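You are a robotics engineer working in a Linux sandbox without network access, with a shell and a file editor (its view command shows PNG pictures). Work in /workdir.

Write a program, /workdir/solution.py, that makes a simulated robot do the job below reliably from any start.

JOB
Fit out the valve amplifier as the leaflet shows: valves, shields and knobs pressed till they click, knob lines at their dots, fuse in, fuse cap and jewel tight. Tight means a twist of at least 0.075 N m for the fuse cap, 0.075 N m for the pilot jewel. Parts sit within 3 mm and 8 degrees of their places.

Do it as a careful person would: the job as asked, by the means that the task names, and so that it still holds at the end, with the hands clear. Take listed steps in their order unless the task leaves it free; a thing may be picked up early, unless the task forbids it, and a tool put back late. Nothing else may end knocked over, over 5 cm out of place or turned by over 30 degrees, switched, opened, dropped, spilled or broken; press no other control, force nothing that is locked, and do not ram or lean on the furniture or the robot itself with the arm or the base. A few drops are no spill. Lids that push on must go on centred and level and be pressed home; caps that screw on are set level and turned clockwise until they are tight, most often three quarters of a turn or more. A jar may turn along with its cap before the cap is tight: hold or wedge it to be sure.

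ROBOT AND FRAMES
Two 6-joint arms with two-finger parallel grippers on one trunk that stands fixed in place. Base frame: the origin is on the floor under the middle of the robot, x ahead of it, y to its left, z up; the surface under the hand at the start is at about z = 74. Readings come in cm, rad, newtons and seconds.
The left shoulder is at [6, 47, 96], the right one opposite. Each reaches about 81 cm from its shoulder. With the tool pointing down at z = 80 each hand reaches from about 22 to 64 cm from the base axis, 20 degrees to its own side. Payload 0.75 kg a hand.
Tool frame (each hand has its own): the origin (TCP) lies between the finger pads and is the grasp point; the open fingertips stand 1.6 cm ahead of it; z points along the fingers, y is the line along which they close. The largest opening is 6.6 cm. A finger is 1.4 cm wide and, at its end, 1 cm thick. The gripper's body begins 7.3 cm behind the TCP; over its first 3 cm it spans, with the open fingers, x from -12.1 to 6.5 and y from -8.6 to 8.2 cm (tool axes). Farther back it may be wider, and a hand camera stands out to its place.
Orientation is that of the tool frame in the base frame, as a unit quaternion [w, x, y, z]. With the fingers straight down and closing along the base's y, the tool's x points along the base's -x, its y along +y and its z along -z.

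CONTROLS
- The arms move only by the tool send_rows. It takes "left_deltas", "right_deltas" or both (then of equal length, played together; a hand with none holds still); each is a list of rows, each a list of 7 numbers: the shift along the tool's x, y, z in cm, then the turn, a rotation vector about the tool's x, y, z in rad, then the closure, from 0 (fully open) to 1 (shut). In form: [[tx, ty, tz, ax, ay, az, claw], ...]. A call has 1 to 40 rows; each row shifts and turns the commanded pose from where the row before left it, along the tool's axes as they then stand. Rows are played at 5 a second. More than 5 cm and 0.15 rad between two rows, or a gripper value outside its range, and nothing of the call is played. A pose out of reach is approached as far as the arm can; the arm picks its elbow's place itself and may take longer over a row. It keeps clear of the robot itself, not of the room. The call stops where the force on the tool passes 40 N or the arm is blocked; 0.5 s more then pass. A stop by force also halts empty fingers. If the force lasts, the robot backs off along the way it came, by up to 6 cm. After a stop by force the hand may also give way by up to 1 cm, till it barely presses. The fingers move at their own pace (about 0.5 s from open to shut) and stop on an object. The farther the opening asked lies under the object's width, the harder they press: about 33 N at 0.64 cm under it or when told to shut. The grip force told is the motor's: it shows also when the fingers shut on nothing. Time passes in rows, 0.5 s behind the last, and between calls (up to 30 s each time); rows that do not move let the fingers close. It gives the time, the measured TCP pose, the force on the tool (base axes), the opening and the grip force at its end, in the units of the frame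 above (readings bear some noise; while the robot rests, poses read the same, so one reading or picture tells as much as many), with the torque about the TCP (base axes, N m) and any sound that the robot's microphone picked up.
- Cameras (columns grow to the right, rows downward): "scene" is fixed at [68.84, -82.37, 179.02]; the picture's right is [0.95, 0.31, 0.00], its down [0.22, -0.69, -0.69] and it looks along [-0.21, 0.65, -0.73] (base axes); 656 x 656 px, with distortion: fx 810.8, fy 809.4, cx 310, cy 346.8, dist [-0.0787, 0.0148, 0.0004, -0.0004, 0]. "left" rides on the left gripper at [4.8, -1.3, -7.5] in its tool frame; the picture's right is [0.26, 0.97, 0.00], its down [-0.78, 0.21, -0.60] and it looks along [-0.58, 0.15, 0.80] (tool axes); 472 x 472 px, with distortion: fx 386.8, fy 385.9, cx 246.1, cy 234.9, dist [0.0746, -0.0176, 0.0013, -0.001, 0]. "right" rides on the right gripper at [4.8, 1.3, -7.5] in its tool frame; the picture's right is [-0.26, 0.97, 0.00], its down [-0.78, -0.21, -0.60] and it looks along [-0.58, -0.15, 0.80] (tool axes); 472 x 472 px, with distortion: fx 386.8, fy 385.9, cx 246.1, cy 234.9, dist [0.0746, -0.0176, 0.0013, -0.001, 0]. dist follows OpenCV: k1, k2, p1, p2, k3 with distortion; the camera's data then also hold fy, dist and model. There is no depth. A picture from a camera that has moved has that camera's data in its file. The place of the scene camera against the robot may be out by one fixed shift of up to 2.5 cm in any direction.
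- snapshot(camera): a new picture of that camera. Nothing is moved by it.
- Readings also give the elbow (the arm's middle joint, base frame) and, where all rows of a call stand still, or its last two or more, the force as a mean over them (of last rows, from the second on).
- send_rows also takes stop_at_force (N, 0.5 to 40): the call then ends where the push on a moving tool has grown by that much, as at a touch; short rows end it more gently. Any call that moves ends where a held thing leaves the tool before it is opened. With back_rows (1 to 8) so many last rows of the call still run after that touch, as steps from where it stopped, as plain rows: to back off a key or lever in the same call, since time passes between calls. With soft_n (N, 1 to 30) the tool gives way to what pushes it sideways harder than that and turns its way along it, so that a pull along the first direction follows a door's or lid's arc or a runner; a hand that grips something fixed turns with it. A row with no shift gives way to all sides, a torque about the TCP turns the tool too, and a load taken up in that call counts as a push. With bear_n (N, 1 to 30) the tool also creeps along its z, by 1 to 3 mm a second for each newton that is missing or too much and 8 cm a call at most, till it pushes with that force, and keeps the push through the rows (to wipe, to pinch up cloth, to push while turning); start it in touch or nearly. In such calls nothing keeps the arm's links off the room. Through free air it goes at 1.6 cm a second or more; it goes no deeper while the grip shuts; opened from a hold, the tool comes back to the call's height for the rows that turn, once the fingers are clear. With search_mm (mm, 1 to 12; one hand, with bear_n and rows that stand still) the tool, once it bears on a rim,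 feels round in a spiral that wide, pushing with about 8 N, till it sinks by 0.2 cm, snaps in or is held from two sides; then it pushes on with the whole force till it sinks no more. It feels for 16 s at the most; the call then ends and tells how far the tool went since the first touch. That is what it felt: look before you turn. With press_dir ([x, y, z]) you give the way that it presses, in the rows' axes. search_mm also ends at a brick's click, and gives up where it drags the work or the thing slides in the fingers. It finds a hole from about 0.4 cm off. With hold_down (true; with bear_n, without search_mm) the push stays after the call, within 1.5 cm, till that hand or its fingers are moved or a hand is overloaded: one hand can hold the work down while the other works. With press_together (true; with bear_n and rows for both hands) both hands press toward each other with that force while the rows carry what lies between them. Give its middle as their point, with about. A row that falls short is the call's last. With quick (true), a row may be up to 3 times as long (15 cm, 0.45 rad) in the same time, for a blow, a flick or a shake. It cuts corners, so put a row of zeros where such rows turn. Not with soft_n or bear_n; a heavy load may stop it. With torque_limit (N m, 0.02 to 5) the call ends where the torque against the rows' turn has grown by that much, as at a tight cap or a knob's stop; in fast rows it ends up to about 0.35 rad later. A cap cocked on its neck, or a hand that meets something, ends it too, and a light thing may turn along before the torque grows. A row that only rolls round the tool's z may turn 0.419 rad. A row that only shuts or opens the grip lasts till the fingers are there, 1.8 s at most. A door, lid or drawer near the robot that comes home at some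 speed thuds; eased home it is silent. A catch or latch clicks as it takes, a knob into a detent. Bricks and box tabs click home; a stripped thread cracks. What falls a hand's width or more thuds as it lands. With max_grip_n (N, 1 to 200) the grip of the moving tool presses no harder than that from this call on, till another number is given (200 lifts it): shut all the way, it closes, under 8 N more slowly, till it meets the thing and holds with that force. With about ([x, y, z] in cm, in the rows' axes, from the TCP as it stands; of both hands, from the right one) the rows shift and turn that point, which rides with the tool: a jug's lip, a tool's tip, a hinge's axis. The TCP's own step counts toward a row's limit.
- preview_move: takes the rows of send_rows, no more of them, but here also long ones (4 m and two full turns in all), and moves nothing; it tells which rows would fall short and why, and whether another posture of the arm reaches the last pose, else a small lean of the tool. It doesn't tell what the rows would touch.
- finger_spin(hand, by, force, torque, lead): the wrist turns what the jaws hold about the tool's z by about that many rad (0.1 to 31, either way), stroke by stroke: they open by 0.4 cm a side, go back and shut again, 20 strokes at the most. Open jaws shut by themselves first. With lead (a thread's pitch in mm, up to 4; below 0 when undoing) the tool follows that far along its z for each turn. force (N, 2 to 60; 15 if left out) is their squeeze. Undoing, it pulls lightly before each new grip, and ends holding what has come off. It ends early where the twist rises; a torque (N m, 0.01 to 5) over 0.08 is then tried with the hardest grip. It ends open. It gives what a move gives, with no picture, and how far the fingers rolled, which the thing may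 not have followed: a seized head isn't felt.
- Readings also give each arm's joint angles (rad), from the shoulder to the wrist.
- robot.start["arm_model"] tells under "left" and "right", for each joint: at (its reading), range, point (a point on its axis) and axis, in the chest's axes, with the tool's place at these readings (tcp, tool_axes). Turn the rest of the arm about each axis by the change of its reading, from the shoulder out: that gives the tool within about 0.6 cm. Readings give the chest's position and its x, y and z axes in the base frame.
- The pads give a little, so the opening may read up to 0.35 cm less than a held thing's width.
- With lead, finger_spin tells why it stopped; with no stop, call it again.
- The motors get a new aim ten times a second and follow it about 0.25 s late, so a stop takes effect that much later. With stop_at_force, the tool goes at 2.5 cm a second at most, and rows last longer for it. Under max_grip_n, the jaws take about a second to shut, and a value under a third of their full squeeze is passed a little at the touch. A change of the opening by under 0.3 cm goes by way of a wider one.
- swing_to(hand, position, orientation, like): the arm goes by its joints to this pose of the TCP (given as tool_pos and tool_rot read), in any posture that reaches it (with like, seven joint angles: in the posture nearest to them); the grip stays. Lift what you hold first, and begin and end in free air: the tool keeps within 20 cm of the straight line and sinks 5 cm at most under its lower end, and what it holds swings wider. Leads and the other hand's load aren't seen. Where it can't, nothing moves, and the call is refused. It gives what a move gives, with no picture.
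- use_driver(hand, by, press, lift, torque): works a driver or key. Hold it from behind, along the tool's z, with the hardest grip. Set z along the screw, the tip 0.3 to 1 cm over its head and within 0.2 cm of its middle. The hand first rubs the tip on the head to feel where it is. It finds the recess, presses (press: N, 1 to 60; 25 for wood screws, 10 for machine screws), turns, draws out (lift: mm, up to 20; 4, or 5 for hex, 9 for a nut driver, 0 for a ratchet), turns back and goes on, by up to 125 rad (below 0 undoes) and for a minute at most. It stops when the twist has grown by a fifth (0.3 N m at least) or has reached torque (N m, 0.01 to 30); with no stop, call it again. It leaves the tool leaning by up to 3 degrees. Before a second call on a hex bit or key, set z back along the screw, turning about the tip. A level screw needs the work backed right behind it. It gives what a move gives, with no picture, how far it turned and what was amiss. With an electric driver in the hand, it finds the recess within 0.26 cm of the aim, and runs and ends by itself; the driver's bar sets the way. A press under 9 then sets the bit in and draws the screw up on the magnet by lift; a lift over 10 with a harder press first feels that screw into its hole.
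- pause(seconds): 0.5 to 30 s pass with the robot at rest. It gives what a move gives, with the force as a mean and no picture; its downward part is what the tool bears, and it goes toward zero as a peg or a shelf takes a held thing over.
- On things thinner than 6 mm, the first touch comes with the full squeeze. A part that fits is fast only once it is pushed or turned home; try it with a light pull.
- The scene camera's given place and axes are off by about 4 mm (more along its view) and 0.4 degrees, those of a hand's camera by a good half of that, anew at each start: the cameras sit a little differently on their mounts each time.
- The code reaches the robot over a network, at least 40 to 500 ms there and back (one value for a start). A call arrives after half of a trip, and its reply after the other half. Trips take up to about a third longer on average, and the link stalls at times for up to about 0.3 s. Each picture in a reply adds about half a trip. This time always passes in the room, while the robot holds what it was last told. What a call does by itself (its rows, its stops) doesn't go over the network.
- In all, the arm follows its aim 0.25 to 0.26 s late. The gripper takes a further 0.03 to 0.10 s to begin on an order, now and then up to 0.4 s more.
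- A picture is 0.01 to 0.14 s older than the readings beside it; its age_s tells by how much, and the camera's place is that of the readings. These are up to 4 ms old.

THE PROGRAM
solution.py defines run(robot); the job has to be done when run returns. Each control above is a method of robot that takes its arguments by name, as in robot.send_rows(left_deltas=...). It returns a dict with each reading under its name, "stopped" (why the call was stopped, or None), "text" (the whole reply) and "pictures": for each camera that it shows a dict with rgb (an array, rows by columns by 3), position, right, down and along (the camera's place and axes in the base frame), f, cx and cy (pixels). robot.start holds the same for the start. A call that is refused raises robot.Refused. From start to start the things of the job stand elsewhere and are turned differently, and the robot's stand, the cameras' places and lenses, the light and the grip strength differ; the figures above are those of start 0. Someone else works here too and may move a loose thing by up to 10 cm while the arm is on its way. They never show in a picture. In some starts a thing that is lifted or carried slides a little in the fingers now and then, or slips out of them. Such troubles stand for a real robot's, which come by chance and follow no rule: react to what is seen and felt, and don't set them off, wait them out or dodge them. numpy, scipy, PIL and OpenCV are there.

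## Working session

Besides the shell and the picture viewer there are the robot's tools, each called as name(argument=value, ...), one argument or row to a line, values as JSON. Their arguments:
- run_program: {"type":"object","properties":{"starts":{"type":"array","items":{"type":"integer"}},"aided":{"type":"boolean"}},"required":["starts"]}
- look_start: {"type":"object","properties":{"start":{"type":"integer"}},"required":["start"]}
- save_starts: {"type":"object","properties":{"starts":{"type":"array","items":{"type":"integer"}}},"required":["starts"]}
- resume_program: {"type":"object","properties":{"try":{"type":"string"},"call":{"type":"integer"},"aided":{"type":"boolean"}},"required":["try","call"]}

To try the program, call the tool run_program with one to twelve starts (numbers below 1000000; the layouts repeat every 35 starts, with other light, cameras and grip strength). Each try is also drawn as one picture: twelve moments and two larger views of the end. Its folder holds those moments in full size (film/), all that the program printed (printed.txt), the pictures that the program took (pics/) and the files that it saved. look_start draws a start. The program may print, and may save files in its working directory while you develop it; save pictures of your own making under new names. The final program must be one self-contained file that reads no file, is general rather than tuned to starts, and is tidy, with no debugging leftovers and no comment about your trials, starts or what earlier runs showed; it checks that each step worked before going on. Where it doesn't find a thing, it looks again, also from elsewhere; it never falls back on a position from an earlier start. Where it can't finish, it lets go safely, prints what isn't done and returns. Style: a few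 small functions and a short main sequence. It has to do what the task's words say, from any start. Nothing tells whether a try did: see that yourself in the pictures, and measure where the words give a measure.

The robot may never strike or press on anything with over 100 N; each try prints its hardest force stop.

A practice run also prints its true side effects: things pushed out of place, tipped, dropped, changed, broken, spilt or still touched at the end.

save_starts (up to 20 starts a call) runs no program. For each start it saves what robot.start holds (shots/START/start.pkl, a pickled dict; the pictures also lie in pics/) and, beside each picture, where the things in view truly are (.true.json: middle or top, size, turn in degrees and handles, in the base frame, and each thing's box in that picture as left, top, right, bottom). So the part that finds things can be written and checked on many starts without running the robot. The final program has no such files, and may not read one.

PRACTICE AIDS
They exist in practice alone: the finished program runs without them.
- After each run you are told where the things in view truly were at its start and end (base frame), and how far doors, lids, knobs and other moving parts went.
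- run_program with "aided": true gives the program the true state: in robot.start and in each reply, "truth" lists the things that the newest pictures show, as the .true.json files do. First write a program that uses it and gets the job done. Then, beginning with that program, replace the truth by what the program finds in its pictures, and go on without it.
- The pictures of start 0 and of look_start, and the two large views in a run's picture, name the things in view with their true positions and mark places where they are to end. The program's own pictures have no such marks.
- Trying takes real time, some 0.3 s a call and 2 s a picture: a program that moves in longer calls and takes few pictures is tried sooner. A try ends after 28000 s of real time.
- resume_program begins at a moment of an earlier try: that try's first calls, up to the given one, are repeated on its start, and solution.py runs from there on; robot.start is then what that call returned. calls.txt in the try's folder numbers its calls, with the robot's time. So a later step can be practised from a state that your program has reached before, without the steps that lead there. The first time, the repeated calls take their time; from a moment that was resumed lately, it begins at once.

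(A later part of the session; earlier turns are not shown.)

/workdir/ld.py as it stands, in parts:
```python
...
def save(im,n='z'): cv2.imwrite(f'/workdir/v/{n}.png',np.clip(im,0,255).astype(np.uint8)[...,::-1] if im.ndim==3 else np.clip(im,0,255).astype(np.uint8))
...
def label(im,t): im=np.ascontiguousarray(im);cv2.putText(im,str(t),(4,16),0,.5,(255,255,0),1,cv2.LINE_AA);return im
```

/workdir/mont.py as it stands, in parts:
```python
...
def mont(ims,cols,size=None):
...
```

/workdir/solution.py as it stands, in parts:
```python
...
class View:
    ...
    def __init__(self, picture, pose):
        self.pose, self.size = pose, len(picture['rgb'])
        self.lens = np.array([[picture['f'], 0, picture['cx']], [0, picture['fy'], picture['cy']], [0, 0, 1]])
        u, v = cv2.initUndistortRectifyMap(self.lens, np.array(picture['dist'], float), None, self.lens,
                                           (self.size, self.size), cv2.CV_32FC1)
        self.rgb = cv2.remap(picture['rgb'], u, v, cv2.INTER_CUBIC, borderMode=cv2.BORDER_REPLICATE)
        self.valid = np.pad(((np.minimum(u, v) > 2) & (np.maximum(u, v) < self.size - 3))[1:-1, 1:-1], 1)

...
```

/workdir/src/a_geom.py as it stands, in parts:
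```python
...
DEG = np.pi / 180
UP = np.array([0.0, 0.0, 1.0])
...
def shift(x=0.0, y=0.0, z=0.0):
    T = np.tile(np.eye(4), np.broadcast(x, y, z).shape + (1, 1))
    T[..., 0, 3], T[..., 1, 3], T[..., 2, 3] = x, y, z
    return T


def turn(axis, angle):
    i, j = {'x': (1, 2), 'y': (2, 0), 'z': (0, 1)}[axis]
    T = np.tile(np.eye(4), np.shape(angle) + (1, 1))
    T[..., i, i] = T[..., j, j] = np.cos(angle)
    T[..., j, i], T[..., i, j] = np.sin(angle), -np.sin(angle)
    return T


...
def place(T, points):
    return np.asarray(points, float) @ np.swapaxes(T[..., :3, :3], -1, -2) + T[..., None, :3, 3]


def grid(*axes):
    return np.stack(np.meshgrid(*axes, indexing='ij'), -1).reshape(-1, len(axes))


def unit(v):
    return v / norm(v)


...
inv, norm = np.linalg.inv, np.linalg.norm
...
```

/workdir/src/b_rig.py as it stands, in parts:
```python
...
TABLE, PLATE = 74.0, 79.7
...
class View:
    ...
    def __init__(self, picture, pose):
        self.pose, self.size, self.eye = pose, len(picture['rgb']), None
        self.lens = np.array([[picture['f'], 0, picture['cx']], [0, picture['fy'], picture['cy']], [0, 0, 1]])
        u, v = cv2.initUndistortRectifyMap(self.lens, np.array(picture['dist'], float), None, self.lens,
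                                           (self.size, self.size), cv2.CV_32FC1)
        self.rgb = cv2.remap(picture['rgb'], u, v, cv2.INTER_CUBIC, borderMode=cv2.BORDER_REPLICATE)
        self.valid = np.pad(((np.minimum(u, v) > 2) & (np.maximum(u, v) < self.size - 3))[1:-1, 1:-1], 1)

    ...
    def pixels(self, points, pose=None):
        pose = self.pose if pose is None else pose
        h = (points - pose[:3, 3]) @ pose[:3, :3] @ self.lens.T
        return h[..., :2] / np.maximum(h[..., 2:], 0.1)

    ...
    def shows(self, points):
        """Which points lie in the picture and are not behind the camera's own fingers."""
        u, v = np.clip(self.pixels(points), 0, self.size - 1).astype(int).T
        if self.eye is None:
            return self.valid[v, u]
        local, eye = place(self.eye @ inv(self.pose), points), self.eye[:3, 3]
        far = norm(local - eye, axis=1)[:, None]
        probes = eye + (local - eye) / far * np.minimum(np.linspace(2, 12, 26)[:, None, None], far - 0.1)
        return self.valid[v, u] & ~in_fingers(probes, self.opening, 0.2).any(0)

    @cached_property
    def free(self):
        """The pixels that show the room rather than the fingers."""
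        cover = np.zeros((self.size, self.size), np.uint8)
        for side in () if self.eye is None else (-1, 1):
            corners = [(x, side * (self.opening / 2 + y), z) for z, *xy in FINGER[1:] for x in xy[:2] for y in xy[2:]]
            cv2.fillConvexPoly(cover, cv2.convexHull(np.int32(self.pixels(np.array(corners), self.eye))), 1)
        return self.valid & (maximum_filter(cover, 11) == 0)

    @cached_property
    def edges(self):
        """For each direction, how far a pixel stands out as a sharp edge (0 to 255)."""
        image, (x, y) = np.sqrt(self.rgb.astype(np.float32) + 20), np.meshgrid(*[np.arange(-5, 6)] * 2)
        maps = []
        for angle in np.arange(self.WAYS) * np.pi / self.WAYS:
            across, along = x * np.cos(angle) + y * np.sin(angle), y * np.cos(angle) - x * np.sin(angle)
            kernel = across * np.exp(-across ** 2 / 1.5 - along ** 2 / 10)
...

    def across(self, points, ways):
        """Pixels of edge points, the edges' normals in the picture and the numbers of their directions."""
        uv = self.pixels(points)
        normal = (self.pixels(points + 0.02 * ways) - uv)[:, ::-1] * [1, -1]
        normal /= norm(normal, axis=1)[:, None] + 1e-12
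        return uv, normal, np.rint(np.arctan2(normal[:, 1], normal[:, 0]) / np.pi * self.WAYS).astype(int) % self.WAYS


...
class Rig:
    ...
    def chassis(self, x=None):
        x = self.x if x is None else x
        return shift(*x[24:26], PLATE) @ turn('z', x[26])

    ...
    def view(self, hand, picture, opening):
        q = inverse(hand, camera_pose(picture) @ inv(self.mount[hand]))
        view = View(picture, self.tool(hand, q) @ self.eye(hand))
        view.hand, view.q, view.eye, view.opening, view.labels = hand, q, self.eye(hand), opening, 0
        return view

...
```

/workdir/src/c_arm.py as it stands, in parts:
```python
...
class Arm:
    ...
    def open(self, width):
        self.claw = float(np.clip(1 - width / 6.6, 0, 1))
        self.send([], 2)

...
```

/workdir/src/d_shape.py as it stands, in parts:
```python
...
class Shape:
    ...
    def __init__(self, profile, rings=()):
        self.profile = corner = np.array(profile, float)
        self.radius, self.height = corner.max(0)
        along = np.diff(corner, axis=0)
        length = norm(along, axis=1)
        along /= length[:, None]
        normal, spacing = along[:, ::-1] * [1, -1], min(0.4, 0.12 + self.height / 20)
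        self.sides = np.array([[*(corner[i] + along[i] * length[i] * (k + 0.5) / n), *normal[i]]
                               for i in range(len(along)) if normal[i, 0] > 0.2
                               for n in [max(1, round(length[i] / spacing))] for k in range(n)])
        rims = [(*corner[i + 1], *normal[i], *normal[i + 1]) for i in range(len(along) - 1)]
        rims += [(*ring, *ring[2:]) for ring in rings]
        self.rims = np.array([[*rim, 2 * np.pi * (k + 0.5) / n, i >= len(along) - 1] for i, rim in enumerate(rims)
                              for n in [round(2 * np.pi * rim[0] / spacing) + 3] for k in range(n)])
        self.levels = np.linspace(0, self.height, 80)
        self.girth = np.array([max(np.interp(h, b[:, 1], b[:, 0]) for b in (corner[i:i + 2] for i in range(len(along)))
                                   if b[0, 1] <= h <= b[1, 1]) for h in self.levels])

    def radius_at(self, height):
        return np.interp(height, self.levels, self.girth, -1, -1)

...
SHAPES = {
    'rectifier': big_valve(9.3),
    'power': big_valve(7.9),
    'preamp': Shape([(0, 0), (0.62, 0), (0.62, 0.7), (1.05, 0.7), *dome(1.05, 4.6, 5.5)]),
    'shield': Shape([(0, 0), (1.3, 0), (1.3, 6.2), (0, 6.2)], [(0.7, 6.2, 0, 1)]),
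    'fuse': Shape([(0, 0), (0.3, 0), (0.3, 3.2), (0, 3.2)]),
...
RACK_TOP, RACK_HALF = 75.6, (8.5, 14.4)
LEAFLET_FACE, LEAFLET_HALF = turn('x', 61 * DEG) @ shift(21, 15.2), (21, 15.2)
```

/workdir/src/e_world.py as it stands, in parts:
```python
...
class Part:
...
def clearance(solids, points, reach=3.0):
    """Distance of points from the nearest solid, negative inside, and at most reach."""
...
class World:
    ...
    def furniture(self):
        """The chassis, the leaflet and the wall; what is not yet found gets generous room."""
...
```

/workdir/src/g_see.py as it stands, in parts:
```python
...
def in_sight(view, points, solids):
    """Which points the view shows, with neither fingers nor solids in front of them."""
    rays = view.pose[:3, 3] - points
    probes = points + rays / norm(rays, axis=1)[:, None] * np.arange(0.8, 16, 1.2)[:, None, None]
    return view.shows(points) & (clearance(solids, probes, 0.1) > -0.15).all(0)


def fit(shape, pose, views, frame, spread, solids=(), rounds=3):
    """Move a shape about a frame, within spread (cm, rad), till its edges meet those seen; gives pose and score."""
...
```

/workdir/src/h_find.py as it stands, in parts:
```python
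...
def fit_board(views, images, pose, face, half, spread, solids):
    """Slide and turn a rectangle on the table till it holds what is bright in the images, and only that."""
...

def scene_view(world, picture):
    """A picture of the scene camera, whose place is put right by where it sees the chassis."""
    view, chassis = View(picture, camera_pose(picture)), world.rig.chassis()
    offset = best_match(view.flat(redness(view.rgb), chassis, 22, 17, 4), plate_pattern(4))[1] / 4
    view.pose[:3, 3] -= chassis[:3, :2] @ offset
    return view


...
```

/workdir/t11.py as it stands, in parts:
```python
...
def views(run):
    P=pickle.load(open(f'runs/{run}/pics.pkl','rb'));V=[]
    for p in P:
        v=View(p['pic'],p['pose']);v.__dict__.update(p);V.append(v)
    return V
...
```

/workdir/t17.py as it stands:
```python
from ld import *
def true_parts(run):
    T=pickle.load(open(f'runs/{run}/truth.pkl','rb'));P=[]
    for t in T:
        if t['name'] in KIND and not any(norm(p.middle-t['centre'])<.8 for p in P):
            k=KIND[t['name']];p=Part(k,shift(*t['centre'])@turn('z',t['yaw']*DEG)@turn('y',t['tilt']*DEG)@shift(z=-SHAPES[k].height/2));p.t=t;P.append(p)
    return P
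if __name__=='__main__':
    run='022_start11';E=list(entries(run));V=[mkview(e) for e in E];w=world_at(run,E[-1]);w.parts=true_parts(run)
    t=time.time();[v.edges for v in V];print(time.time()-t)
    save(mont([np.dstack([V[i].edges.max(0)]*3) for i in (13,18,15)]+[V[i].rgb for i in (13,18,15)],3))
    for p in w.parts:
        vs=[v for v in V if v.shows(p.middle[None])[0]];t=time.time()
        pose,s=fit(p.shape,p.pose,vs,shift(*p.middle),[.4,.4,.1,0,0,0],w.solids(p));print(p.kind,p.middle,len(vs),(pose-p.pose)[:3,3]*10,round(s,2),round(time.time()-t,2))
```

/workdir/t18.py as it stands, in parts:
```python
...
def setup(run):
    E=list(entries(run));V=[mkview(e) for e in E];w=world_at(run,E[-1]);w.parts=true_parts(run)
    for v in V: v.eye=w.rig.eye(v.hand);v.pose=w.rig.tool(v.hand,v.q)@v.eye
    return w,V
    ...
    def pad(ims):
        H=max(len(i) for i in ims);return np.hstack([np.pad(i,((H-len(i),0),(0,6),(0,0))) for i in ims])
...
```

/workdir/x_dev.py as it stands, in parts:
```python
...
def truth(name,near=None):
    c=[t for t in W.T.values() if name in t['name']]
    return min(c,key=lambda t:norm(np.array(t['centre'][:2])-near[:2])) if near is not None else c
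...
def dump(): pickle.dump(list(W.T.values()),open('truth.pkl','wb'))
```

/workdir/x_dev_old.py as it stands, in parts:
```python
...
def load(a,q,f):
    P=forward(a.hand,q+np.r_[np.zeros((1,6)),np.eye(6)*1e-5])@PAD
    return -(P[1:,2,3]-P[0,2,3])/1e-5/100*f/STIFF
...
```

View /workdir/v/z.png

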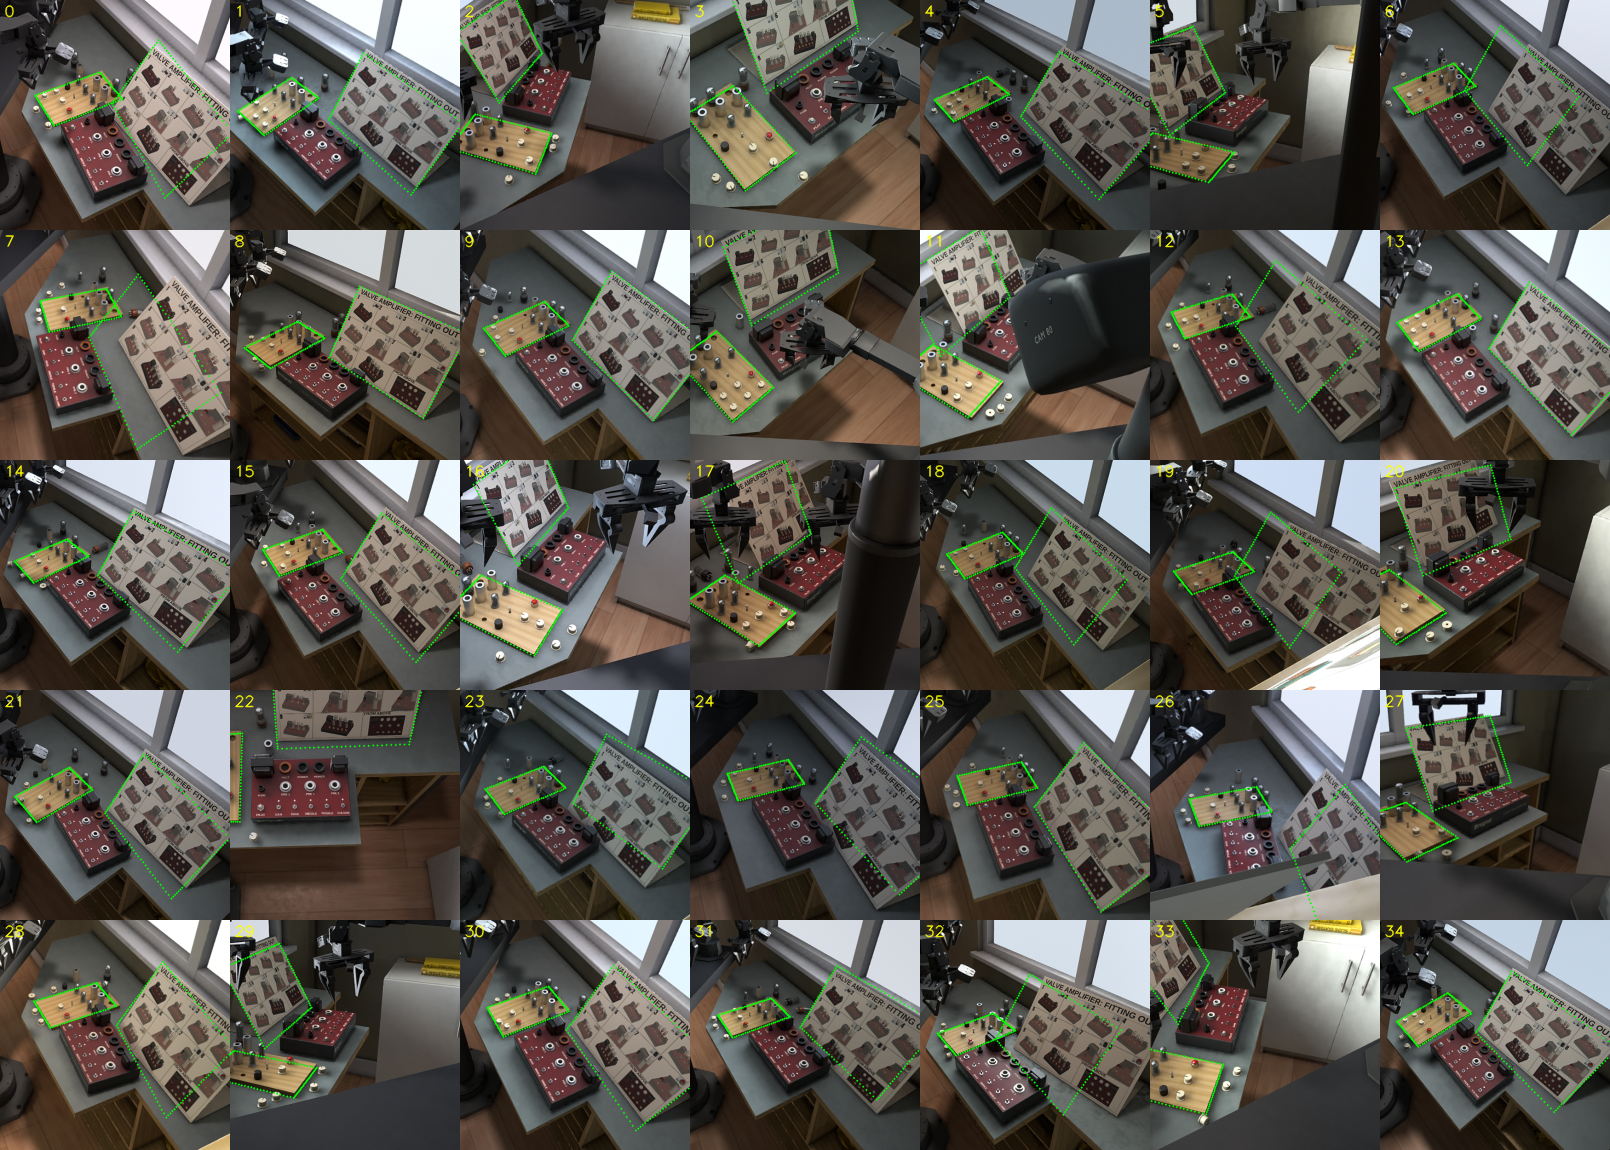

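```bash
cd /workdir && python - <<'E'
s=open('src/h_find.py').read()
s=s[:s.index('def scene_view')]+'''def tint(view, warm, cool, low, high):
    """How much one colour channel outweighs another."""
    warm, cool = np.float32(view.rgb[..., warm]), np.float32(view.rgb[..., cool])
    return np.clip((warm - cool) / (warm + cool + 40), low, high)


def find_furniture(world, views):
    solids, guess = world.furniture()[1:4], world.rig.chassis() @ shift(-26.5, 4.5, RACK_TOP - PLATE)
    world.rack = fit_board(views, [tint(view, 1, 2, 0.03, 0.16) for view in views], guess, shift(), RACK_HALF,
                           [1.5, 4, 0.1], solids)
    world.leaflet = fit_board(views, [tint(view, 0, 1, -0.06, 0.05) for view in views],
                              world.rack @ shift(19, 9.5, TABLE - RACK_TOP), LEAFLET_FACE, LEAFLET_HALF, [2, 1.2, 0.05], solids)
'''
open('src/h_find.py','w').write(s)
s=open('/workdir/src/b_rig.py').read()
s=s.replace("        if self.eye is None:\n            return self.valid[v, u]\n","").replace("() if self.eye is None else (-1, 1)","(-1, 1)").replace("self.pose, self.size, self.eye = pose, len(picture['rgb']), None","self.pose, self.size = pose, len(picture['rgb'])")
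open('/workdir/src/b_rig.py','w').write(s)
E
cat > t21.py <<'E'
from t18 import *
ims=[]
for run in sorted(glob.glob('runs/02[23]_*')):
    run=run[5:];w,V=setup(run);r0=w.rack;t=time.time();find_furniture(w,V);C=w.rig.chassis()
    f=lambda T:np.r_[T[:2,3],np.arctan2(T[1,0],T[0,0])/DEG]
    print(run,f(inv(r0)@w.rack),f(inv(C)@w.leaflet),f(inv(w.rack)@w.leaflet),round(time.time()-t,1))
    L=w.leaflet@LEAFLET_FACE;c=np.array([[-1,-1,0],[1,-1,0],[1,1,0],[-1,1,0],[-1,-1,0]])
    ln=lambda h:np.concatenate([np.linspace(a,b,60) for a,b in zip(c*[*h,0],c[1:]*[*h,0])])
    P=np.r_[place(L,ln(LEAFLET_HALF)),place(w.rack,ln(RACK_HALF))]
    for v in sorted(V,key=lambda v:-v.shows(np.r_[P[:30],P[200:240]]).sum())[:2]:
        im=v.rgb.copy()
        for u in v.pixels(P)[v.shows(P)]: cv2.circle(im,(int(u[0]),int(u[1])),2,(0,255,0),-1)
        ims.append(label(cv2.resize(im,(260,260),interpolation=cv2.INTER_AREA),run[4:]))
save(mont(ims,5))
E
python t21.py
```

```text
022_start1 [ 0.23  0.76 -0.42] [-8.55 16.28 -0.69] [18.62 11.22 -3.37] 1.9
022_start11 [-0.28 -0.57  0.08] [-7.44 12.32 -2.79] [18.54  8.66 -0.64] 1.9
023_start14 [ 0.82  0.33 -0.7 ] [-8.6  13.24  2.41] [19.11  9.9  -0.04] 1.4
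023_start16 [ 0.57 -0.13 -0.33] [-5.94 16.63  3.94] [21.29 10.36 -0.28] 2.0
023_start20 [-0.3   0.45  0.7 ] [-6.98 16.37  4.36] [18.72  6.44  4.33] 2.2
023_start23 [0.17 0.44 0.  ] [-7.65 12.76 -4.08] [18.07  7.25  1.06] 2.1
023_start27 [ 0.58  0.25 -0.55] [-10.31  15.72   1.24] [15.38  7.46  2.71] 1.5
023_start34 [-0.84  0.19  0.7 ] [-10.6   14.3    1.19] [17.42 10.92 -0.76] 1.7
023_start4 [ 0.02 -0.65  0.13] [-8.2  18.21 -0.36] [20.95 12.29 -6.43] 2.0
023_start7 [-0.09  0.36  0.04] [-8.28 21.71 -0.37] [17.76 10.35  0.18] 1.9
```

View /workdir/v/z.png

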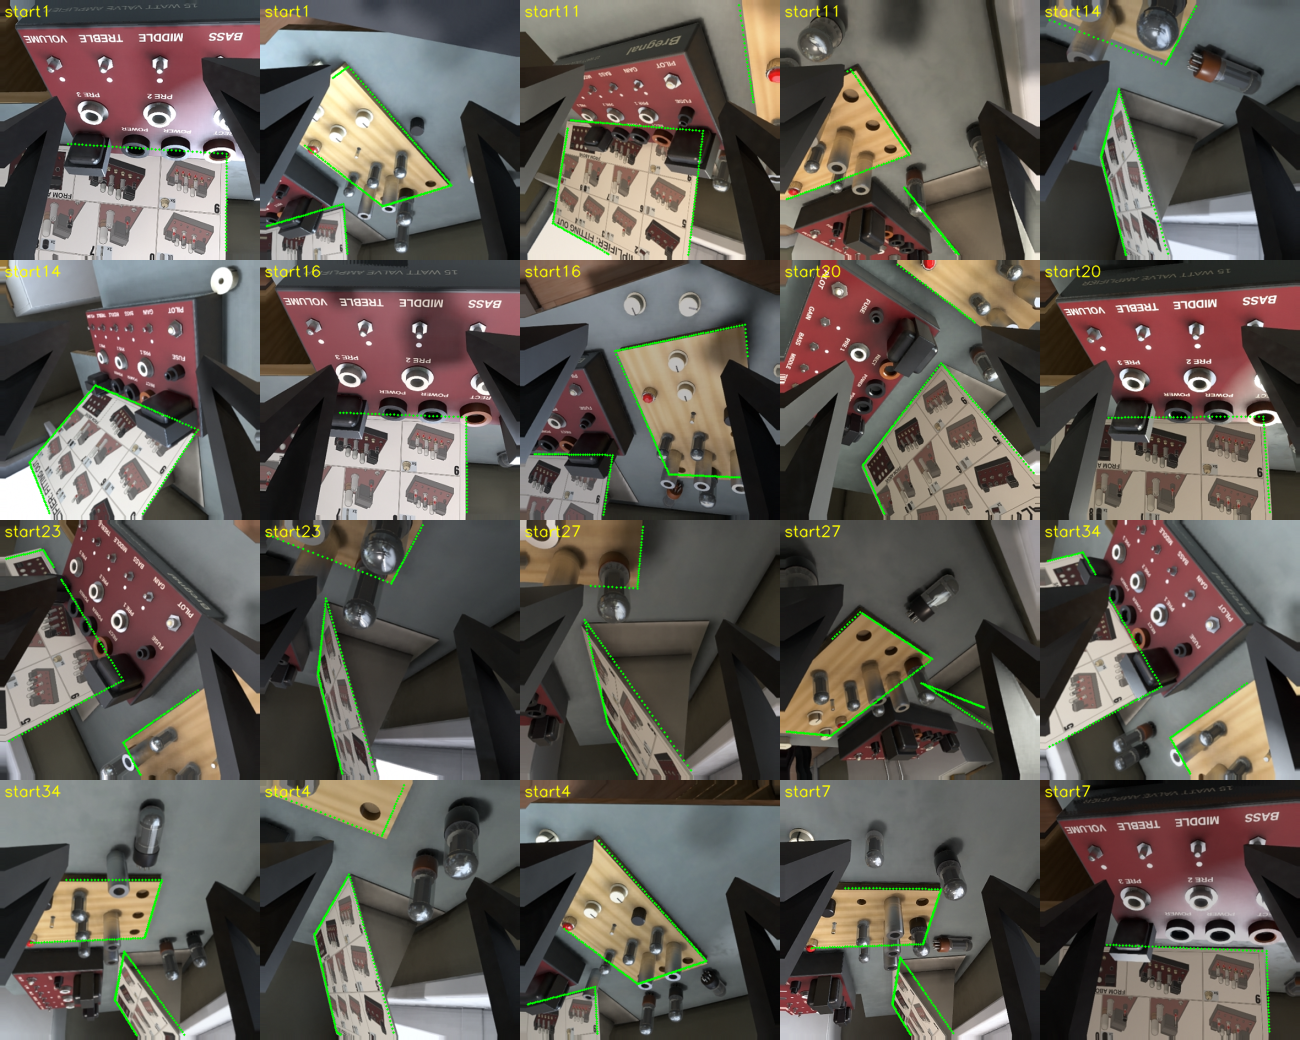

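```bash
cd /workdir && cat >> src/h_find.py <<'E'


def support(world, points):
    """The height of what a thing would rest on at these places."""
    on_rack = (abs(place(inv(world.rack), points)[..., :2]) < RACK_HALF).all(-1)
    on_plate = (abs(place(inv(world.rig.chassis()), points)[..., :2]) < (14, 9)).all(-1)
    return np.where(on_plate, PLATE, np.where(on_rack, RACK_TOP, TABLE))


def resting(kind, tilt, yaw):
    """The pose of a part that stands, lies or stands on its head at the origin."""
    shape = SHAPES[kind]
    lift = shape.thickness / 2 if tilt == 90 else shape.height / 2
    return turn('z', yaw) @ shift(z=lift) @ turn('y', tilt * DEG) @ shift(z=-shape.height / 2)


def busy_tiles(world, views, region):
    """The places in a region that show edges in most views, tile by tile, with the views that show them."""
    tiles, solids = [], world.furniture()
    for corner in grid(*(np.arange(a, b, 6.0) for a, b in region), [0]):
        spots = place(world.rack, corner + grid(*[np.arange(0, 6, 0.33)] * 2, [0]))
        spots[:, 2] = support(world, spots)
        seen = np.array([in_sight(view, spots + UP, solids) & (norm(spots - view.pose[:3, 3], axis=1) < 42) for view in views])
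        busy = np.array([view.busy[tuple(np.clip(view.pixels(spots + UP), 0, view.size - 1).astype(int).T[::-1])] for view in views])
        keep = (seen.sum(0) >= 2) & ((busy & seen).sum(0) >= 0.75 * seen.sum(0))
        keep &= clearance(solids, spots + 0.7 * UP) > 0.3
        if keep.any():
            best = np.argsort(-seen[:, keep].mean(1) + 0.005 * norm([v.pose[:3, 3] - spots[0] for v in views], axis=1))[:7]
            tiles.append((spots[keep], [(views[i], seen[i, keep]) for i in best if seen[i, keep].any()]))
    return tiles


def sweep(shape, rest, tiles):
    """Scores and poses of the place in each tile where the shape's edges match best."""
    found = []
    for spots, sights in tiles:
        middle, total, count = spots.mean(0), 0, 0.5
        for view, seen in sights:
            points, ways = shape.edges(shift(*middle) @ rest, view.pose[:3, 3])
            points, ways = points[::1 + len(points) // 60], ways[::1 + len(points) // 60]
            u, v = np.clip(view.pixels(points + (spots - middle)[:, None]), 0, view.size - 1).astype(int).T
            total, count = total + seen * view.coarse[view.across(points, ways)[2][:, None], v, u].mean(0), count + seen
        score = total / count / 255
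        for _ in range(3):
            best = score.argmax()
            found.append((score[best], shift(*spots[best]) @ rest))
            score[norm(spots - spots[best], axis=1) < 1.8] = 0
    return found
E
python - <<'E'
s=open('/workdir/src/b_rig.py').read()
s=s.replace('''    def across(self''','''    @cached_property
    def coarse(self):
        return maximum_filter(self.edges, (1, 5, 5)) * self.free

    @cached_property
    def busy(self):
        return maximum_filter(cv2.blur(self.edges.max(0), (5, 5)), 31) > 60

    def across(self''')
open('/workdir/src/b_rig.py','w').write(s)
s=open('/workdir/src/d_shape.py').read()
s=s.replace('''    def radius_at''','''        self.thickness = 2 * self.radius_at(self.height / 2)

    def radius_at''').replace("self.levels])\n\n        self.thick","self.levels])\n        self.thick")
open('/workdir/src/d_shape.py','w').write(s)
E
cat > t22.py <<'E'
from t18 import *
def setup2(run):
    w,V=setup(run);T=pickle.load(open(f'runs/{run}/truth.pkl','rb'));ch=[t for t in T if 'chassis' in t['name']][0]
    G=w.rig.chassis()@inv(shift(*ch['centre'])@turn('z',ch['yaw']*DEG))
    for p in w.parts: p.pose=G@p.pose
    true=w.parts;w.parts=[];find_furniture(w,V);return w,V,true
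if __name__=='__main__':
    run=sys.argv[1];w,V,true=setup2(run);t=time.time();tiles=busy_tiles(w,V,[(-30,30),(-24,30)]);print(len(tiles),sum(len(t[0]) for t in tiles),time.time()-t)
    im=np.zeros((560,640,3),np.uint8)
    px=lambda P:(place(inv(w.rack),P)[:,:2]*[10,-10]+[320,310]).astype(int)
    for s,_ in tiles:
        for u in px(s): cv2.circle(im,tuple(map(int,u)),1,(150,150,150))
    for p in true: cv2.circle(im,tuple(map(int,px(p.middle[None])[0])),5,(0,255,0))
    save(mont([im,np.pad(V[14].rgb*(0.4+.6*V[14].busy[...,None]),((0,88),(0,168),(0,0))).astype(np.uint8)],2))
    for k,tilt,yaws in [(k,0,[0]) for k in SHAPES]+[('knob',180,[0]),('knob',90,np.arange(0,360,20)),('power',90,np.arange(0,360,10))]:
        t=time.time();F=sorted(sum([sweep(SHAPES[k],resting(k,tilt,y*DEG),tiles) for y in yaws],[]),key=lambda f:-f[0]);out=[];P=[]
        for s,pose in F:
            p=Part(k,pose)
            if any(norm(p.middle-q.middle)<1.8 for q in P): continue
            P.append(p);n=min(true,key=lambda q:norm((q.middle-p.middle)[:2]));d=norm((n.middle-p.middle)[:2]);out.append('%.2f %s'%(s,n.kind[:3]+'%.1f'%d if d<1.5 else '-'))
            if len(P)>7: break
        print(k,tilt,'%.1fs'%(time.time()-t),' | '.join(out))
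E
python t22.py 023_start14
```

```text
76 13574 6.722492218017578
rectifier 0 1.6s 0.40 pow0.4 | 0.39 - | 0.39 pow0.2 | 0.38 - | 0.38 - | 0.38 - | 0.37 - | 0.37 -
power 0 0.9s 0.46 pow0.4 | 0.41 pow0.2 | 0.41 - | 0.40 - | 0.39 - | 0.39 - | 0.38 - | 0.37 -
preamp 0 0.8s 0.47 pow0.7 | 0.46 - | 0.44 - | 0.43 pre0.2 | 0.43 pre0.4 | 0.43 pre0.3 | 0.43 - | 0.42 -
shield 0 0.9s 0.59 shi0.3 | 0.55 shi0.6 | 0.53 shi0.3 | 0.45 pow0.2 | 0.44 pow0.4 | 0.41 - | 0.38 - | 0.38 -
fuse 0 0.7s 0.53 fus0.2 | 0.53 - | 0.50 - | 0.49 pre0.7 | 0.49 pre0.6 | 0.47 pre0.6 | 0.47 - | 0.46 -
cap 0 0.7s 0.62 - | 0.60 kno0.3 | 0.51 kno0.4 | 0.49 kno0.4 | 0.48 - | 0.47 - | 0.47 - | 0.47 -
jewel 0 0.9s 0.65 - | 0.64 kno0.5 | 0.63 kno0.3 | 0.59 - | 0.57 - | 0.57 - | 0.55 - | 0.52 -
knob 0 0.9s 0.66 kno0.3 | 0.64 kno0.5 | 0.57 - | 0.56 - | 0.55 - | 0.53 - | 0.52 - | 0.50 -
knob 180 0.7s 0.66 kno0.1 | 0.59 - | 0.57 - | 0.53 kno0.7 | 0.52 kno0.4 | 0.51 - | 0.50 - | 0.46 -
knob 90 14.1s 0.56 kno0.4 | 0.56 kno0.4 | 0.54 kno0.4 | 0.51 kno0.3 | 0.50 - | 0.50 - | 0.50 - | 0.49 -
power 90 24.7s 0.50 rec0.4 | 0.45 - | 0.44 - | 0.43 - | 0.43 - | 0.43 - | 0.42 - | 0.42 -
```

View /workdir/v/z.png

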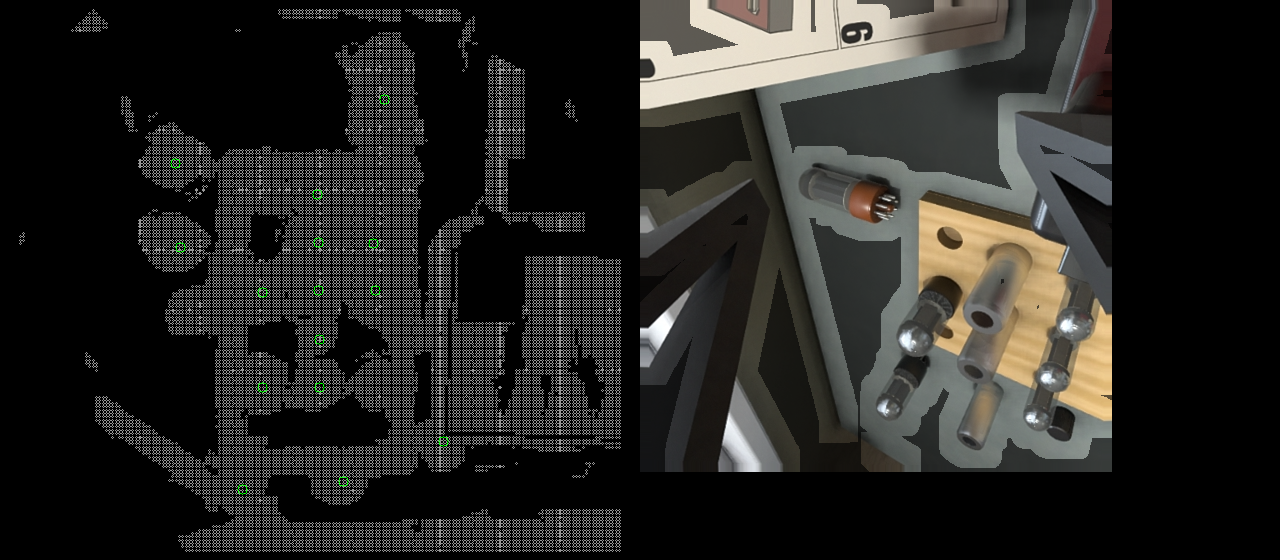

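```bash
cd /workdir && python - <<'E'
s=open('/workdir/src/b_rig.py').read()
s=s.replace('''        return maximum_filter(self.edges, (1, 5, 5)) * self.free
''','''        """The edges, widened, and less what any direction would find there."""
        wide = maximum_filter(self.edges, (1, 5, 5))
        return np.int8((wide - 0.8 * wide.mean(0)) / 2) * self.free
''')
open('/workdir/src/b_rig.py','w').write(s)
s=open('/workdir/src/h_find.py').read()
s=s.replace("total / count / 255","total / count / 128").replace("        spots[:, 2] = support(world, spots)\n","""        spots[:, 2] = support(world, spots)
        spots = spots[(clearance(solids, spots + 0.7 * UP) > 0.6) & (spots[:, 2] < PLATE)]
        if not len(spots): continue
""").replace("        keep &= clearance(solids, spots + 0.7 * UP) > 0.3\n","")
open('/workdir/src/h_find.py','w').write(s)
E
sed -i 's/\[(-30,30),(-24,30)\]/[(-27,21),(-21,29)]/' t22.py; python t22.py 023_start14;python t22.py 023_start23
```

```text
60 9863 6.160205125808716
rectifier 0 1.6s 0.19 pow0.7 | 0.17 pow0.2 | 0.13 shi0.6 | 0.11 shi0.2 | 0.11 shi0.1 | 0.11 pre1.3 | 0.10 - | 0.10 pre1.2
power 0 0.5s 0.21 pow0.7 | 0.18 pow0.2 | 0.13 shi0.4 | 0.12 shi0.3 | 0.12 shi0.1 | 0.11 - | 0.11 - | 0.10 -
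preamp 0 0.5s 0.18 shi0.4 | 0.17 pre0.4 | 0.16 pre0.4 | 0.16 pow0.8 | 0.15 shi0.5 | 0.15 shi0.3 | 0.15 pre0.3 | 0.14 kno0.4
shield 0 0.5s 0.27 shi0.6 | 0.27 shi0.3 | 0.26 shi0.3 | 0.18 pow0.5 | 0.17 pow0.4 | 0.12 - | 0.12 - | 0.10 pre0.7
fuse 0 0.4s 0.17 pre0.6 | 0.16 pre1.1 | 0.16 pre0.8 | 0.16 - | 0.15 - | 0.15 fus0.3 | 0.15 - | 0.14 -
cap 0 0.4s 0.24 - | 0.21 kno0.4 | 0.19 kno0.4 | 0.17 kno0.1 | 0.16 - | 0.16 - | 0.15 - | 0.15 pre0.4
jewel 0 0.6s 0.25 kno0.4 | 0.23 kno0.4 | 0.21 - | 0.17 - | 0.17 kno0.4 | 0.15 pre0.4 | 0.15 kno0.4 | 0.14 kno0.4
knob 0 0.6s 0.26 kno0.5 | 0.26 kno0.4 | 0.22 - | 0.18 - | 0.15 pow0.5 | 0.15 kno0.4 | 0.15 kno0.4 | 0.15 -
knob 180 0.5s 0.26 kno0.2 | 0.19 kno0.7 | 0.19 kno0.3 | 0.16 - | 0.15 kno0.5 | 0.15 pow0.2 | 0.13 - | 0.13 pow1.1
knob 90 11.8s 0.21 kno0.4 | 0.20 kno0.5 | 0.17 kno0.4 | 0.16 - | 0.16 - | 0.16 kno0.4 | 0.15 - | 0.14 pow1.0
power 90 21.6s 0.19 rec0.5 | 0.15 - | 0.13 - | 0.12 - | 0.12 - | 0.11 - | 0.11 - | 0.11 -
57 10122 8.669486284255981
rectifier 0 1.5s 0.18 rec0.1 | 0.15 pow0.0 | 0.11 shi0.2 | 0.11 cap0.4 | 0.10 shi0.2 | 0.10 - | 0.10 - | 0.09 -
power 0 0.6s 0.19 rec0.1 | 0.16 pow0.0 | 0.12 cap0.4 | 0.11 shi0.2 | 0.11 shi0.4 | 0.11 - | 0.10 shi0.2 | 0.09 -
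preamp 0 0.5s 0.21 cap0.1 | 0.18 pre0.2 | 0.16 pre0.2 | 0.16 rec0.6 | 0.15 kno0.3 | 0.14 pre0.1 | 0.14 kno0.2 | 0.14 -
shield 0 0.5s 0.29 shi0.1 | 0.27 shi0.2 | 0.25 shi0.2 | 0.16 rec0.3 | 0.14 pow0.3 | 0.11 - | 0.10 - | 0.10 -
fuse 0 0.5s 0.17 fus0.1 | 0.15 rec1.3 | 0.14 - | 0.13 pre0.9 | 0.13 - | 0.13 - | 0.13 rec1.4 | 0.13 pre0.9
cap 0 0.5s 0.35 cap0.1 | 0.26 kno0.2 | 0.25 kno0.4 | 0.24 kno0.3 | 0.20 kno0.2 | 0.20 - | 0.18 kno0.4 | 0.15 pre0.2
jewel 0 0.5s 0.23 kno0.2 | 0.22 kno0.1 | 0.22 kno0.1 | 0.20 kno0.2 | 0.19 - | 0.16 - | 0.16 cap0.1 | 0.15 pre0.3
knob 0 0.7s 0.28 kno0.2 | 0.27 kno0.1 | 0.27 kno0.3 | 0.21 kno0.2 | 0.19 cap0.1 | 0.16 - | 0.16 - | 0.15 pre0.2
knob 180 0.5s 0.20 cap0.1 | 0.19 kno0.2 | 0.19 kno0.5 | 0.18 kno0.5 | 0.17 - | 0.17 kno0.3 | 0.15 pow0.3 | 0.13 rec0.3
knob 90 9.5s 0.21 kno0.3 | 0.19 kno0.2 | 0.18 kno0.2 | 0.17 kno0.3 | 0.17 kno0.4 | 0.17 cap0.2 | 0.16 - | 0.15 -
power 90 21.2s 0.19 pow0.2 | 0.15 - | 0.14 - | 0.13 - | 0.13 - | 0.12 - | 0.12 - | 0.12 -
```

```bash
cd /workdir && cat >> src/h_find.py <<'E'


def nearby(views, point, count=6):
    """The nearest views that show a point."""
    return sorted((view for view in views if view.shows(point[None])[0]), key=lambda view: norm(view.pose[:3, 3] - point))[:count]


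def colours(part, views, solids):
    """A part's brightness against its surroundings, and its redness, where its paint tells most."""
    height, found = part.shape.height * {'jewel': 0.85, 'knob': 0.6, 'cap': 0.6}.get(part.kind, 0.25), []
    angles = np.arange(12) * np.pi / 6
    circle = np.c_[np.cos(angles), np.sin(angles), 0 * angles]
    for view in views:
        centre = place(part.pose, [[0, 0, height]])[0]
        ray, axis = unit(view.pose[:3, 3] - centre), part.pose[:3, 2]
        skin = centre + (ray - axis * (ray @ axis)) / max(0.35, norm(np.cross(ray, axis))) * part.shape.radius_at(height) * 0.7
        if in_sight(view, skin[None], solids)[0]:
            inner, outer = (view.rgb[tuple(np.clip(view.pixels(points), 0, view.size - 1).astype(int).T[::-1])] + 4.0
                            for points in (skin + 0.25 * circle, centre + (part.shape.radius + 1.2) * circle))
            (red, green, blue), around = np.median(inner, 0), np.median(outer[:, 2])
            found.append((blue / around, (red - green) / (red + green), (green - blue) / (green + blue)))
    return np.median(found, 0) if found else np.array([1.0, 0.0, 0.0])


def refit(world, part, views, spread=0.3):
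    """Bring a resting part's pose into line with the pictures; gives its score."""
    views, solids, lying = nearby(views, part.middle), world.solids(part), abs(part.pose[2, 2]) < 0.5
    if not views:
        return 0.0
    part.pose, score = fit(part.shape, part.pose, views, shift(*part.middle),
                           [spread, spread, 0.08, 0, 0, lying * spread / part.shape.height ** 0.5], solids)
    part.look = colours(part, views, solids)
    return score
E
cat > t23.py <<'E'
from t22 import *
R=[]
for run in sorted(glob.glob('runs/02[23]_*'))[int(sys.argv[1])::2]:
    run=run[5:];w,V,true=setup2(run);tiles=busy_tiles(w,V,[(-27,21),(-21,29)]);C=[]
    true.append(Part('jewel',w.rack@shift(5.65,-7.2)))
    for k,tilt,yaws,n in [(k,0,[0],9) for k in SHAPES]+[('knob',180,[0],6)]:
        F=sorted(sum([sweep(SHAPES[k],resting(k,tilt,y*DEG),tiles) for y in yaws],[]),key=lambda f:-f[0]);P=[]
        for s,pose in F:
            p=Part(k,pose)
            if len(P)<n and not any(norm(p.middle-q.middle)<1.8 for q in P): P.append(p)
        C+=P
    for k,y,z in (('rectifier',12,-1.1),('power',12,-1.1),('preamp',2.4,-.7)): C+=[Part(k,w.rack@shift(x,y,z)) for x in (-5.65,0,5.65)]
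    C.append(Part('fuse',w.rack@shift(0,-2.4,-1.2)))
    for p in C:
        s=refit(w,p,V);n=min(true,key=lambda q:norm((q.middle-p.middle)[:2]));d=norm((n.middle-p.middle)[:2])
        R.append((run,p.kind,round(p.pose[2,2]),s,getattr(p,'look',None),n.kind if d<1 else '-',round(n.pose[2,2]),place(inv(w.rack),p.middle[None])[0],abs(n.middle[2]-p.middle[2])))
pickle.dump(R,open(f'/tmp/R{sys.argv[1]}.pkl','wb'))
E
export OMP_NUM_THREADS=1 OPENBLAS_NUM_THREADS=1; time (python t23.py 0 & python t23.py 1; wait); cat > t24.py <<'E'
import pickle,numpy as np
np.set_printoptions(linewidth=200,suppress=True,precision=2)
R=sum([pickle.load(open(f'/tmp/R{i}.pkl','rb')) for i in (0,1)],[])
for k,up in sorted({(r[1],r[2]) for r in R}):
    A=[r for r in R if r[1:3]==(k,up) and r[4] is not None];ok=lambda r:r[5]==k and r[6]==up and r[8]<.3
    T=[r for r in A if ok(r)];F=sorted([r for r in A if not (r[5]==k and r[6]==up)],key=lambda r:-r[3])
    if T:
        X=np.array([[r[3],*r[4]] for r in T]);print(k,up,len(T),'min',X.min(0),'med',np.median(X,0),'max',X.max(0))
    seen={}
    for r in F:
        key=(r[5],r[6]) if r[5]!='-' else '-'
        seen[key]=seen.get(key,0)+1
        if seen[key]<=(1 if key!='-' else 4) and r[3]>.2: print('     ',key,'%.2f'%r[3],r[4],(r[0][9:],r[7].round(0)) if key=='-' else '')
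E
python t24.py
```

```text
cap 1 3 min [0.47 0.2  0.05 0.1 ] med [0.5  0.21 0.09 0.13] max [0.54 0.24 0.11 0.16]
      - 0.59 [0.22 0.11 0.17] ('11', array([-6., -2.,  1.]))
      - 0.56 [0.2  0.1  0.15] ('16', array([-6., -2.,  1.]))
      - 0.55 [0.23 0.08 0.13] ('7', array([-6., -3.,  1.]))
      - 0.50 [ 0.22 -0.02  0.02] ('20', array([-13.,  -1.,  -0.]))
      ('knob', 1) 0.44 [0.73 0.05 0.12] 
      ('jewel', 1) 0.35 [0.71 0.12 0.15] 
      ('knob', -1) 0.31 [0.82 0.05 0.1 ] 
      ('preamp', 1) 0.29 [0.42 0.03 0.06] 
      ('knob', 0) 0.22 [1.08 0.08 0.13] 
      ('power', 0) 0.22 [0.37 0.02 0.03] 
fuse 1 10 min [0.35 0.97 0.03 0.07] med [0.46 1.01 0.08 0.14] max [0.54 1.09 0.11 0.17]
      - 0.28 [0.69 0.07 0.08] ('14', array([-21., -11.,  -0.]))
      - 0.27 [1.04 0.01 0.04] ('20', array([18., 12.,  0.]))
      - 0.26 [0.86 0.09 0.08] ('34', array([-13., -19.,   0.]))
      ('power', 0) 0.26 [ 1.08 -0.01 -0.  ] 
      - 0.25 [ 0.93 -0.02 -0.01] ('23', array([ 14., -15.,   0.]))
      ('preamp', 1) 0.22 [0.76 0.02 0.07] 
jewel 1 10 min [ 0.3   0.24  0.57 -0.03] med [0.35 0.34 0.63 0.02] max [0.49 0.47 0.7  0.07]
      ('knob', 1) 0.39 [1.43 0.01 0.01] 
      - 0.27 [ 0.45 -0.02 -0.04] ('1', array([-11.,  -2.,  -0.]))
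      - 0.26 [0.52 0.05 0.04] ('11', array([-6., -2.,  1.]))
      ('cap', 1) 0.25 [ 0.61  0.   -0.02] 
      - 0.25 [0.53 0.02 0.02] ('20', array([-13.,  -1.,  -0.]))
      ('knob', -1) 0.25 [1.79 0.01 0.05] 
      - 0.25 [ 0.49  0.02 -0.  ] ('7', array([-5., -3.,  1.]))
      ('knob', 0) 0.22 [1.44 0.   0.03] 
      ('preamp', 1) 0.22 [0.42 0.02 0.03] 
knob -1 4 min [0.54 0.6  0.   0.08] med [0.58 0.64 0.02 0.09] max [0.6  1.16 0.06 0.12]
      - 0.28 [ 0.2  -0.03  0.02] ('20', array([-13.,  -1.,  -1.]))
      - 0.27 [0.2  0.09 0.16] ('7', array([-5., -3.,  1.]))
      ('knob', 1) 0.26 [0.65 0.04 0.09] 
      ('cap', 1) 0.25 [0.21 0.11 0.17] 
      - 0.25 [0.68 0.08 0.11] ('16', array([ 6., 12.,  1.]))
      - 0.24 [0.18 0.03 0.06] ('27', array([-12.,   1.,  -1.]))
      ('knob', 0) 0.22 [ 0.88 -0.01  0.04] 
knob 1 40 min [ 0.23  0.43 -0.    0.01] med [0.4  0.75 0.04 0.09] max [0.51 1.47 0.14 0.25]
      - 0.29 [0.18 0.02 0.04] ('27', array([-12.,   0.,  -1.]))
      - 0.29 [ 0.32 -0.03 -0.04] ('1', array([-11.,  -1.,  -1.]))
      - 0.29 [ 0.22 -0.03  0.03] ('20', array([-13.,  -2.,  -1.]))
      - 0.28 [0.19 0.1  0.13] ('16', array([-6., -2.,  1.]))
      ('jewel', 1) 0.27 [0.64 0.13 0.2 ] 
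      ('cap', 1) 0.26 [0.21 0.09 0.14] 
      ('knob', -1) 0.25 [0.64 0.05 0.12] 
      ('preamp', 1) 0.22 [ 0.43 -0.    0.01] 
      ('knob', 0) 0.21 [1.2  0.   0.03] 
power 1 13 min [ 0.22  0.19 -0.05 -0.03] med [0.34 0.27 0.01 0.04] max [0.38 0.68 0.12 0.19]
      ('rectifier', 1) 0.35 [0.26 0.21 0.15] 
preamp 1 30 min [ 0.22  0.54 -0.03 -0.02] med [ 0.3   0.68 -0.    0.02] max [0.49 0.92 0.03 0.06]
      - 0.34 [0.21 0.11 0.18] ('11', array([-6., -2.,  2.]))
      ('cap', 1) 0.32 [0.22 0.11 0.16] 
      - 0.28 [0.21 0.11 0.17] ('16', array([-6., -2.,  3.]))
      ('knob', 1) 0.26 [0.6  0.11 0.17] 
      - 0.25 [0.2  0.02 0.04] ('27', array([-12.,   0.,   1.]))
      ('shield', 1) 0.25 [ 0.79 -0.06 -0.01] 
      - 0.24 [ 0.34 -0.02 -0.03] ('1', array([-11.,  -2.,   1.]))
rectifier 1 7 min [0.25 0.23 0.13 0.06] med [0.32 0.29 0.19 0.15] max [0.36 0.33 0.23 0.22]
      ('power', 1) 0.32 [0.34 0.02 0.06] 
shield 1 30 min [ 0.24  0.77 -0.05 -0.01] med [0.37 0.82 0.08 0.15] max [0.44 0.96 0.12 0.22]
      ('power', 1) 0.23 [0.26 0.01 0.06] 
      - 0.21 [0.83 0.04 0.04] ('14', array([-21., -12.,   1.]))
      ('rectifier', 1) 0.20 [0.3  0.13 0.06] 
real	1m53.615s
user	3m35.996s
sys	0m1.626s
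```

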